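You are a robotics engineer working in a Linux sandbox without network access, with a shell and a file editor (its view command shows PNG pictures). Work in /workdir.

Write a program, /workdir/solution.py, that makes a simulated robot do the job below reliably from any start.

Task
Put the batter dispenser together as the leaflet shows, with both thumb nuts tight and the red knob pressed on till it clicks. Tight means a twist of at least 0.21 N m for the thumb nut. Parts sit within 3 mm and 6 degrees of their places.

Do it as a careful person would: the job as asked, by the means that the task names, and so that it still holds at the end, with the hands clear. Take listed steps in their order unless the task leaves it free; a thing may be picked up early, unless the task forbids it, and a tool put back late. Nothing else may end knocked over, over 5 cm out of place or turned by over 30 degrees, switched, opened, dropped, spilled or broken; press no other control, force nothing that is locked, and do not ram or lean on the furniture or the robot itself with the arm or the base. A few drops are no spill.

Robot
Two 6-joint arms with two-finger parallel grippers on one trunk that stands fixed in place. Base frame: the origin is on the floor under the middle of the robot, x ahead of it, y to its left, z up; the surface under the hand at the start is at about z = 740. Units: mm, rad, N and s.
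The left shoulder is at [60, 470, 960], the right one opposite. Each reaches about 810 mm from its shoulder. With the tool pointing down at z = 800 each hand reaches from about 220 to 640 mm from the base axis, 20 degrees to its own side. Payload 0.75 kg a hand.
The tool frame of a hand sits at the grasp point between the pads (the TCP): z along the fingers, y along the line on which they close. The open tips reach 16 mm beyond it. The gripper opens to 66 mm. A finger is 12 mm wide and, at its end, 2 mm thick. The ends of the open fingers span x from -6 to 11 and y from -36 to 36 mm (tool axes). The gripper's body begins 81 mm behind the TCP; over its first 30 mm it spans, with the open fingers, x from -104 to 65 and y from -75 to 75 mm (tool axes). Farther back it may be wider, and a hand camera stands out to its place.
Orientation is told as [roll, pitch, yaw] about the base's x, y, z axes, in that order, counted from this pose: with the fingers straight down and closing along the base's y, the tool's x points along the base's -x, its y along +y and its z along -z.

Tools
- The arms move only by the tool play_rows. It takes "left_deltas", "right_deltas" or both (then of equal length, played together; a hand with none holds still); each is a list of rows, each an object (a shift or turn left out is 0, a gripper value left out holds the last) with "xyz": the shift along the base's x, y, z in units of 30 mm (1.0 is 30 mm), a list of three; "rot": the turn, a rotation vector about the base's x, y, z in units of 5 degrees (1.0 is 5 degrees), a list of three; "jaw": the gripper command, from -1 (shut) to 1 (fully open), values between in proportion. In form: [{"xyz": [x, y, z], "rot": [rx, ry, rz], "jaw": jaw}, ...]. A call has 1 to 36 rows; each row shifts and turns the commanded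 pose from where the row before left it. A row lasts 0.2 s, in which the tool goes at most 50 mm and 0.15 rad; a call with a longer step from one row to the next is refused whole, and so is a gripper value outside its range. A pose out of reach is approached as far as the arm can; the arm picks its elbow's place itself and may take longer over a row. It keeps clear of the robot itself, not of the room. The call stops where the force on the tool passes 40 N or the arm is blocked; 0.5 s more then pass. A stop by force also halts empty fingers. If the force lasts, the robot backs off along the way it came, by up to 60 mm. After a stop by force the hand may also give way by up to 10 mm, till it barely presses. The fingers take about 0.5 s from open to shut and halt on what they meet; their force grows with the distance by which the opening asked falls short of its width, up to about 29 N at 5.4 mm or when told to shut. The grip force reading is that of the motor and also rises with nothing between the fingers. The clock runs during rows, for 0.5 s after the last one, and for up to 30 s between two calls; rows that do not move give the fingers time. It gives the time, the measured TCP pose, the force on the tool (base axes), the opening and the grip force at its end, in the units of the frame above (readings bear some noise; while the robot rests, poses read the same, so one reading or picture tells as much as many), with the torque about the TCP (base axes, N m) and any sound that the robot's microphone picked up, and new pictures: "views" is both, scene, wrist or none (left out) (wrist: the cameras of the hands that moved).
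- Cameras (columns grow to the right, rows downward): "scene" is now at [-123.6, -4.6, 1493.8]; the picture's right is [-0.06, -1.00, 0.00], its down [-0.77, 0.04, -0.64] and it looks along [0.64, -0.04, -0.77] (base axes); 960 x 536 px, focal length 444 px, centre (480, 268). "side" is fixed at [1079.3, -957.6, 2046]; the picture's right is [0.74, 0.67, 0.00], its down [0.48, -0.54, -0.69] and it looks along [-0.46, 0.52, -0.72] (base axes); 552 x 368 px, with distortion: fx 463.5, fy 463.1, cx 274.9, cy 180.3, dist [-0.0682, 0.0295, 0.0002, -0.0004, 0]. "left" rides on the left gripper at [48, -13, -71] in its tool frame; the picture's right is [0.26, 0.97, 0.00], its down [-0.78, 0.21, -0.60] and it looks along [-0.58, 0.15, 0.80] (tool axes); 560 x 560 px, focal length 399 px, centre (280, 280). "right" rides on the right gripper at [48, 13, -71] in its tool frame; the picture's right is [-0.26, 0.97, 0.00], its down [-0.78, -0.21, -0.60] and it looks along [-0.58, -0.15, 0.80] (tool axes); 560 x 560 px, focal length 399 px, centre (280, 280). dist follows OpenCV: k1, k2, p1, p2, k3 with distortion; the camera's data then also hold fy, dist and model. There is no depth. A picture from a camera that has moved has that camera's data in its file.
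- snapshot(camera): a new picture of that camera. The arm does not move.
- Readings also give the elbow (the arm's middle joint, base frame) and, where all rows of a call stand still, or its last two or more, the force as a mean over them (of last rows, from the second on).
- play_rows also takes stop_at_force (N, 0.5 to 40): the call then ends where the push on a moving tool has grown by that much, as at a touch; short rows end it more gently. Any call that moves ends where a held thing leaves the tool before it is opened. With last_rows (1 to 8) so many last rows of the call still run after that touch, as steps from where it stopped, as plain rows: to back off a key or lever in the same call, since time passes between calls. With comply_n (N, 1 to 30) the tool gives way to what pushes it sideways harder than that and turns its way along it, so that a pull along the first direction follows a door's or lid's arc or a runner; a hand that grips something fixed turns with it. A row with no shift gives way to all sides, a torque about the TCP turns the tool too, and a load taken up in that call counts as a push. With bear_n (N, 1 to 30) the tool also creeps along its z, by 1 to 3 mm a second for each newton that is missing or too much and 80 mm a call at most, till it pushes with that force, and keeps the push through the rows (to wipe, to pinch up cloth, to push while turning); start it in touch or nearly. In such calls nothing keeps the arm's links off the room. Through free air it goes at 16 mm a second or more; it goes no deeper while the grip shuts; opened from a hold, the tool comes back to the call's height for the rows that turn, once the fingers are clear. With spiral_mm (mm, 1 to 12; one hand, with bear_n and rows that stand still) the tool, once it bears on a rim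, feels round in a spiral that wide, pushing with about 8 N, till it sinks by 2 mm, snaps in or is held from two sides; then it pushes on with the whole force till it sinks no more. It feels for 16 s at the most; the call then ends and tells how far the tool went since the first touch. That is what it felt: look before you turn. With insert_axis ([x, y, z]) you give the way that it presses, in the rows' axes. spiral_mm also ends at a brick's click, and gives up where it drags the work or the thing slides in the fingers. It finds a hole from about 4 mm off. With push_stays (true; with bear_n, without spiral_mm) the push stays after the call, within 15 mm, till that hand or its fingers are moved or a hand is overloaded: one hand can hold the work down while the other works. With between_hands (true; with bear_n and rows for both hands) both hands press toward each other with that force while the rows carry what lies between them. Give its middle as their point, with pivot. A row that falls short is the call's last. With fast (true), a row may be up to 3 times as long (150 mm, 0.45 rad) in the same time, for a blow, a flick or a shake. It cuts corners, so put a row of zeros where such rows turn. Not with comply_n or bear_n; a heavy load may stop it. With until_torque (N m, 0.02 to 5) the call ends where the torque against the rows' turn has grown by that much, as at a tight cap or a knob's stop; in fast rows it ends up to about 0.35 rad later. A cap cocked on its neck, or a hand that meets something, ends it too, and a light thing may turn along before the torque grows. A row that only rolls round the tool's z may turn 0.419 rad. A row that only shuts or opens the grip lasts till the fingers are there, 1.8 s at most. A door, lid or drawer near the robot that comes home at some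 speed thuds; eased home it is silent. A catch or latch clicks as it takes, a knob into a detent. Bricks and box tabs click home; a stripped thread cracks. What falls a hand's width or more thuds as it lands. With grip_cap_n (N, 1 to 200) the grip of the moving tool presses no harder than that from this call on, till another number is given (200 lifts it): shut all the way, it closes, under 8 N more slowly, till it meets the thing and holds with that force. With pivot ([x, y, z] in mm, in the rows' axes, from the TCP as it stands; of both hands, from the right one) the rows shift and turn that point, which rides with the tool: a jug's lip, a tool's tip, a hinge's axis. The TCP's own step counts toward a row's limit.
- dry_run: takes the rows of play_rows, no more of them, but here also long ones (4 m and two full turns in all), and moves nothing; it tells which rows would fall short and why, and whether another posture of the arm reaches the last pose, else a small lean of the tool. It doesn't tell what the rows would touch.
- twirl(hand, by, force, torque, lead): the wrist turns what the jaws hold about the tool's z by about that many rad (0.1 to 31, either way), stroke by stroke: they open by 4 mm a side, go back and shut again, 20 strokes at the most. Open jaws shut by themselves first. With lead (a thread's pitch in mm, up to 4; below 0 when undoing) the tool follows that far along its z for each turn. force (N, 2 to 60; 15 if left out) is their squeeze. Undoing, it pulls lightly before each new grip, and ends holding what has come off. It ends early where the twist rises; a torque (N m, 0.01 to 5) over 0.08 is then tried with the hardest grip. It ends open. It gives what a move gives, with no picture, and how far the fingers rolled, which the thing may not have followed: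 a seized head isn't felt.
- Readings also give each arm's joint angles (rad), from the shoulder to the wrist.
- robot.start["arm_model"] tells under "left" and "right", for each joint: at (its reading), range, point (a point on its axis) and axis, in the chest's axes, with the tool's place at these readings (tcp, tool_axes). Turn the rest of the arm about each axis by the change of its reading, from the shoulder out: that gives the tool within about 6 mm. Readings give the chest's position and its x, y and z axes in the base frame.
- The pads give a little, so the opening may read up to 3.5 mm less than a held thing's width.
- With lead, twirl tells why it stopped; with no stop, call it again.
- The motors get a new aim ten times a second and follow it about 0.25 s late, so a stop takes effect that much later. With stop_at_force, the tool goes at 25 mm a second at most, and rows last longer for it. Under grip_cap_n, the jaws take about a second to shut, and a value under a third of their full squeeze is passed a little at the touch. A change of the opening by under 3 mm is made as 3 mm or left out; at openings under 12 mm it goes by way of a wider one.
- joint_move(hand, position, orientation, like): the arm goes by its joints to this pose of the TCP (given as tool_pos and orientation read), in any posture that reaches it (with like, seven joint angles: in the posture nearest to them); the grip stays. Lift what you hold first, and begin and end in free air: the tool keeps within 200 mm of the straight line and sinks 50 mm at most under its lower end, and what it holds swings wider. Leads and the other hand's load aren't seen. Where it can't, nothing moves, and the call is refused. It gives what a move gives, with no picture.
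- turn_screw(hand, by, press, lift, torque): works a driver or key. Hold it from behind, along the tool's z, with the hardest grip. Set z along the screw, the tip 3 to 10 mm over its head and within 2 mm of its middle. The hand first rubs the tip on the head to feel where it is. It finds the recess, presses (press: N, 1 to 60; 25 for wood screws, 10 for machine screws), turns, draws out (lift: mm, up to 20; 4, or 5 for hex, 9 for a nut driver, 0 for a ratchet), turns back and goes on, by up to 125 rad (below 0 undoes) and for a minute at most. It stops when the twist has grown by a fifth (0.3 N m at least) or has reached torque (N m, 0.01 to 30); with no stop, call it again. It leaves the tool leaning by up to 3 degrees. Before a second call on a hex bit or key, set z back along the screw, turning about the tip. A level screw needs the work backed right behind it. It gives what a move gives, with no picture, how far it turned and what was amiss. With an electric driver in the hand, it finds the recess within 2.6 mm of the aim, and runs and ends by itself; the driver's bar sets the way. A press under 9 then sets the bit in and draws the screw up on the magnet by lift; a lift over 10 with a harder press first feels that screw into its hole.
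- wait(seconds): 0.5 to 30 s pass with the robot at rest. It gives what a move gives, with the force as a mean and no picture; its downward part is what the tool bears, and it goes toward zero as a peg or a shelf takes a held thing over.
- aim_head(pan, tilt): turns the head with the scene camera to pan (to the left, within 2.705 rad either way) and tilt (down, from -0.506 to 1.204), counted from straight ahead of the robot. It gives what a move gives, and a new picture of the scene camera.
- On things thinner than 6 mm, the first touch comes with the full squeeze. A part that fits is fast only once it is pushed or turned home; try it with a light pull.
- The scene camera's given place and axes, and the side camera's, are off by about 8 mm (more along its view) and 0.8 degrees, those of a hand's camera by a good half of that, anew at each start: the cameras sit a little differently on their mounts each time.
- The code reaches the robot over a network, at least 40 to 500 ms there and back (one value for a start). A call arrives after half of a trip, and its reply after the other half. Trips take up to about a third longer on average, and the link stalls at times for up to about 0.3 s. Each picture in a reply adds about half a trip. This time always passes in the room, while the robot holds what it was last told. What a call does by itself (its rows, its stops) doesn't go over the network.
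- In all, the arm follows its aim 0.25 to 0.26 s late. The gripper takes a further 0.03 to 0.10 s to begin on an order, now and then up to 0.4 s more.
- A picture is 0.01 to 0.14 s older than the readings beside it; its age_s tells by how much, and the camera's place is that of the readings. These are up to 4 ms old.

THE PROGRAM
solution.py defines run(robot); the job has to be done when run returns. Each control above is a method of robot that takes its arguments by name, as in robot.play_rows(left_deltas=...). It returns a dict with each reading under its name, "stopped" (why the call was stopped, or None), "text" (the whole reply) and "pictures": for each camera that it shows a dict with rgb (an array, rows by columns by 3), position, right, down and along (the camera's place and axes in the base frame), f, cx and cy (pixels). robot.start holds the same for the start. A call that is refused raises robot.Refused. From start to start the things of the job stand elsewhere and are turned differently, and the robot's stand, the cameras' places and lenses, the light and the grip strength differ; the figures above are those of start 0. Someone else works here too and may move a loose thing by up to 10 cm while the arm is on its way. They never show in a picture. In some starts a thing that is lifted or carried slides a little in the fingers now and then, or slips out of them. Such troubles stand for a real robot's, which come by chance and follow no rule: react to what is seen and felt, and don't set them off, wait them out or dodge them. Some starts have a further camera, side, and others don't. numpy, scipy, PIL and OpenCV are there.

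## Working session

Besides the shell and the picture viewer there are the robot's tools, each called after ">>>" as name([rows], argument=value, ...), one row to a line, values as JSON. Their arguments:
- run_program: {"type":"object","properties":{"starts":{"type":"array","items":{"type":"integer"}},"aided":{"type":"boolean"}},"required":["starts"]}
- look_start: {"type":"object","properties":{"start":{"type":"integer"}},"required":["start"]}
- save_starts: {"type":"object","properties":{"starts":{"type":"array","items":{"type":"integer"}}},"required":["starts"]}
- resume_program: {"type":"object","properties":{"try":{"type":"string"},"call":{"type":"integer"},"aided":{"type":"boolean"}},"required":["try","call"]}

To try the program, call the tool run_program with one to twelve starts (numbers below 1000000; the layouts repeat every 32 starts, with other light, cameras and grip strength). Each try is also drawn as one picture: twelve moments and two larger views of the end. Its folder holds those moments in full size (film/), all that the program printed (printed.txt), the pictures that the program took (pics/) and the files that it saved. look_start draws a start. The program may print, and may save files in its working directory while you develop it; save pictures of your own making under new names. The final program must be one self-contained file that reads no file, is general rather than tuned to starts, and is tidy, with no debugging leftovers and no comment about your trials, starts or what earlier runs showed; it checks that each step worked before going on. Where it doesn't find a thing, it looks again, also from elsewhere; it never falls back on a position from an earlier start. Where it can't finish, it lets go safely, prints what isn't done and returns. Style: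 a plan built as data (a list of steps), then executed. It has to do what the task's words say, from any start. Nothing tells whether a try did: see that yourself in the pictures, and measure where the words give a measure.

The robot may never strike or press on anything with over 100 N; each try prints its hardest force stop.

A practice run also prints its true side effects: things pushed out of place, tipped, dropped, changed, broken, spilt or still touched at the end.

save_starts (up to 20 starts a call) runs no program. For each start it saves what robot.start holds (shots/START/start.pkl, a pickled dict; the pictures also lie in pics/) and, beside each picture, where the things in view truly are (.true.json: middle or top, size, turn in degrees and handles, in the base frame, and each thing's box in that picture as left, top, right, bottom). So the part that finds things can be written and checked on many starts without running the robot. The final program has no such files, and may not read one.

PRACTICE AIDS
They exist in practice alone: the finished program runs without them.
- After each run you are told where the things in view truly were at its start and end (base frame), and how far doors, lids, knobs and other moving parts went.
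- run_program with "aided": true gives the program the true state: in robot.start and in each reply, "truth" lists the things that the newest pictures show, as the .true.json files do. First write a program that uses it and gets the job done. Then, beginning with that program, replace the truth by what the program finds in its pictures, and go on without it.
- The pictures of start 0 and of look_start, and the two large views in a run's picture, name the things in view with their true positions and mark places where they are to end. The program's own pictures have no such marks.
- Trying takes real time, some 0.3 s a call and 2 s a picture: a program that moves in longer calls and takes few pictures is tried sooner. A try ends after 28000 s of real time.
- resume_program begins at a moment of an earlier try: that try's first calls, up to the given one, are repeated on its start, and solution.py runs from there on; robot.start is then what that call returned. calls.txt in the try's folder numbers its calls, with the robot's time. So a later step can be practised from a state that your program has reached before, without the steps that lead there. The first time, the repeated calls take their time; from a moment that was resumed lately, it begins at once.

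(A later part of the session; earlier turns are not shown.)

View /workdir/tmp/m.png

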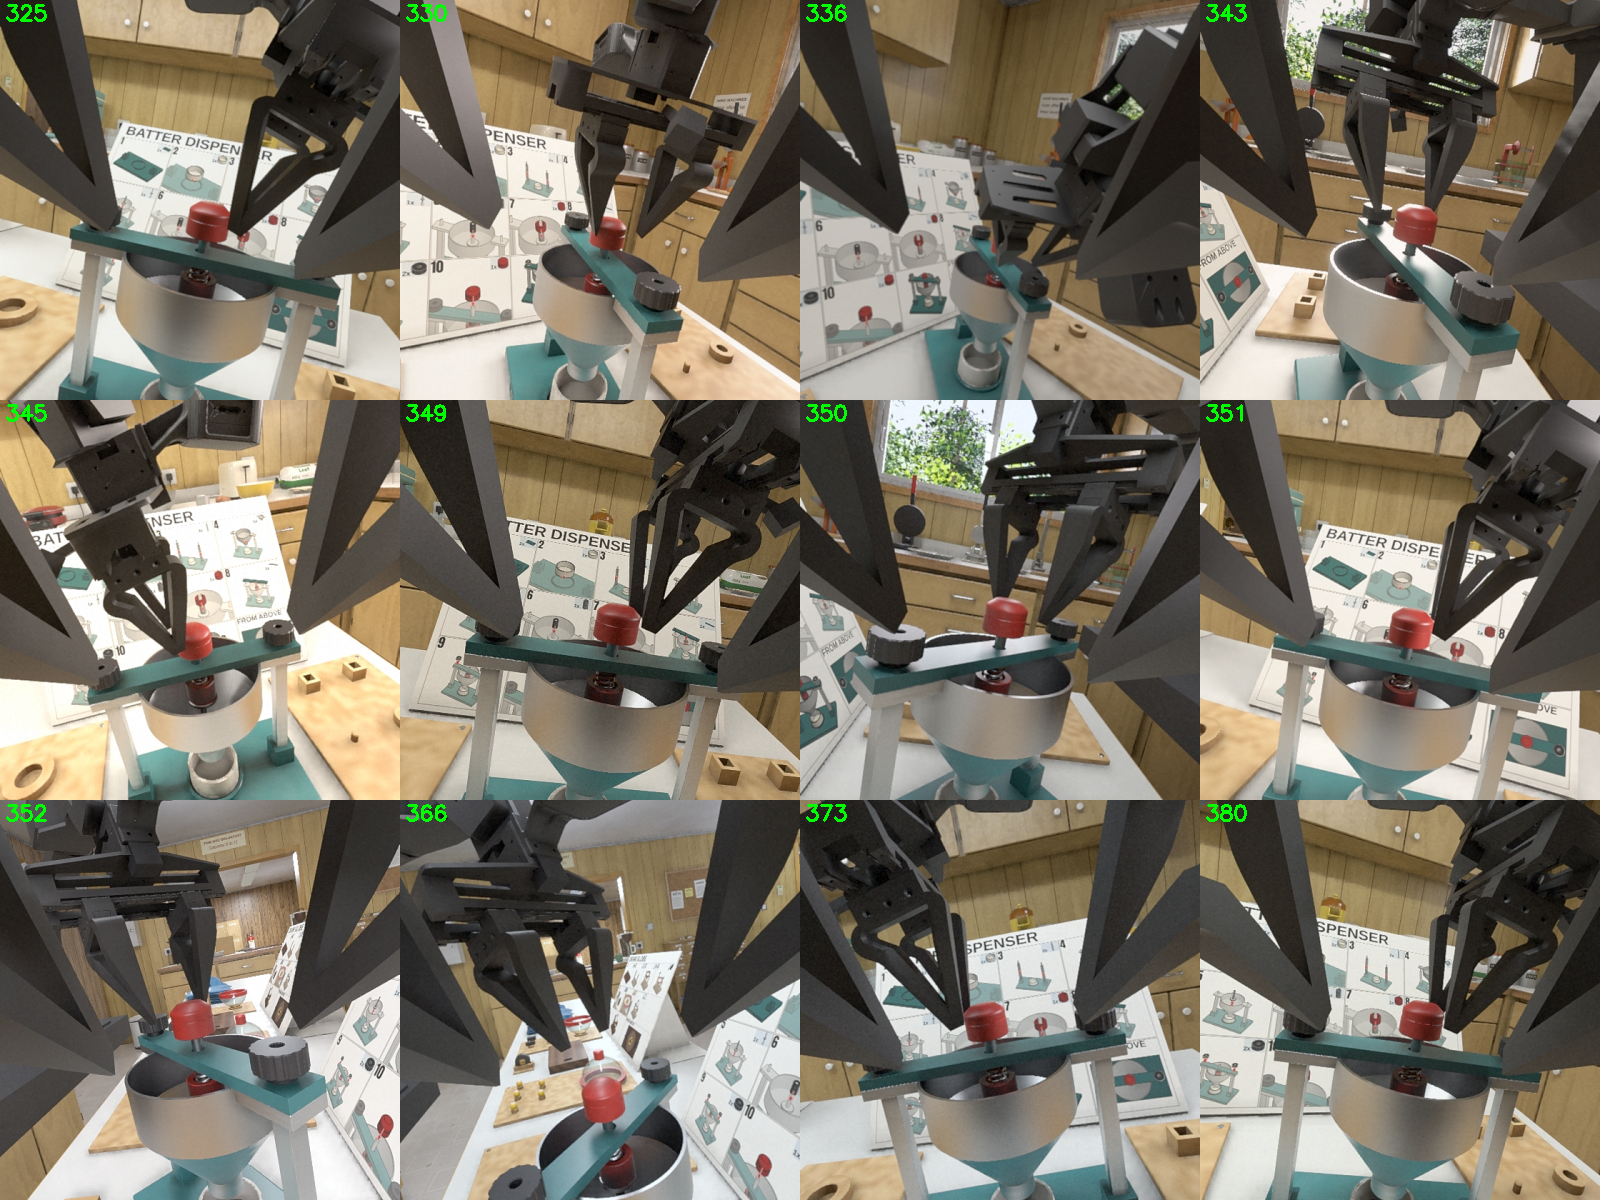

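```bash
cd /workdir && cmp solution.py tmp/final_047.py && echo same && python3 -m py_compile solution.py && wc solution.py && grep -nE "open\(|truth|pickle|imwrite|\.save\(" solution.py | head
```

```text
same
  2178  13698 109908 solution.py
```

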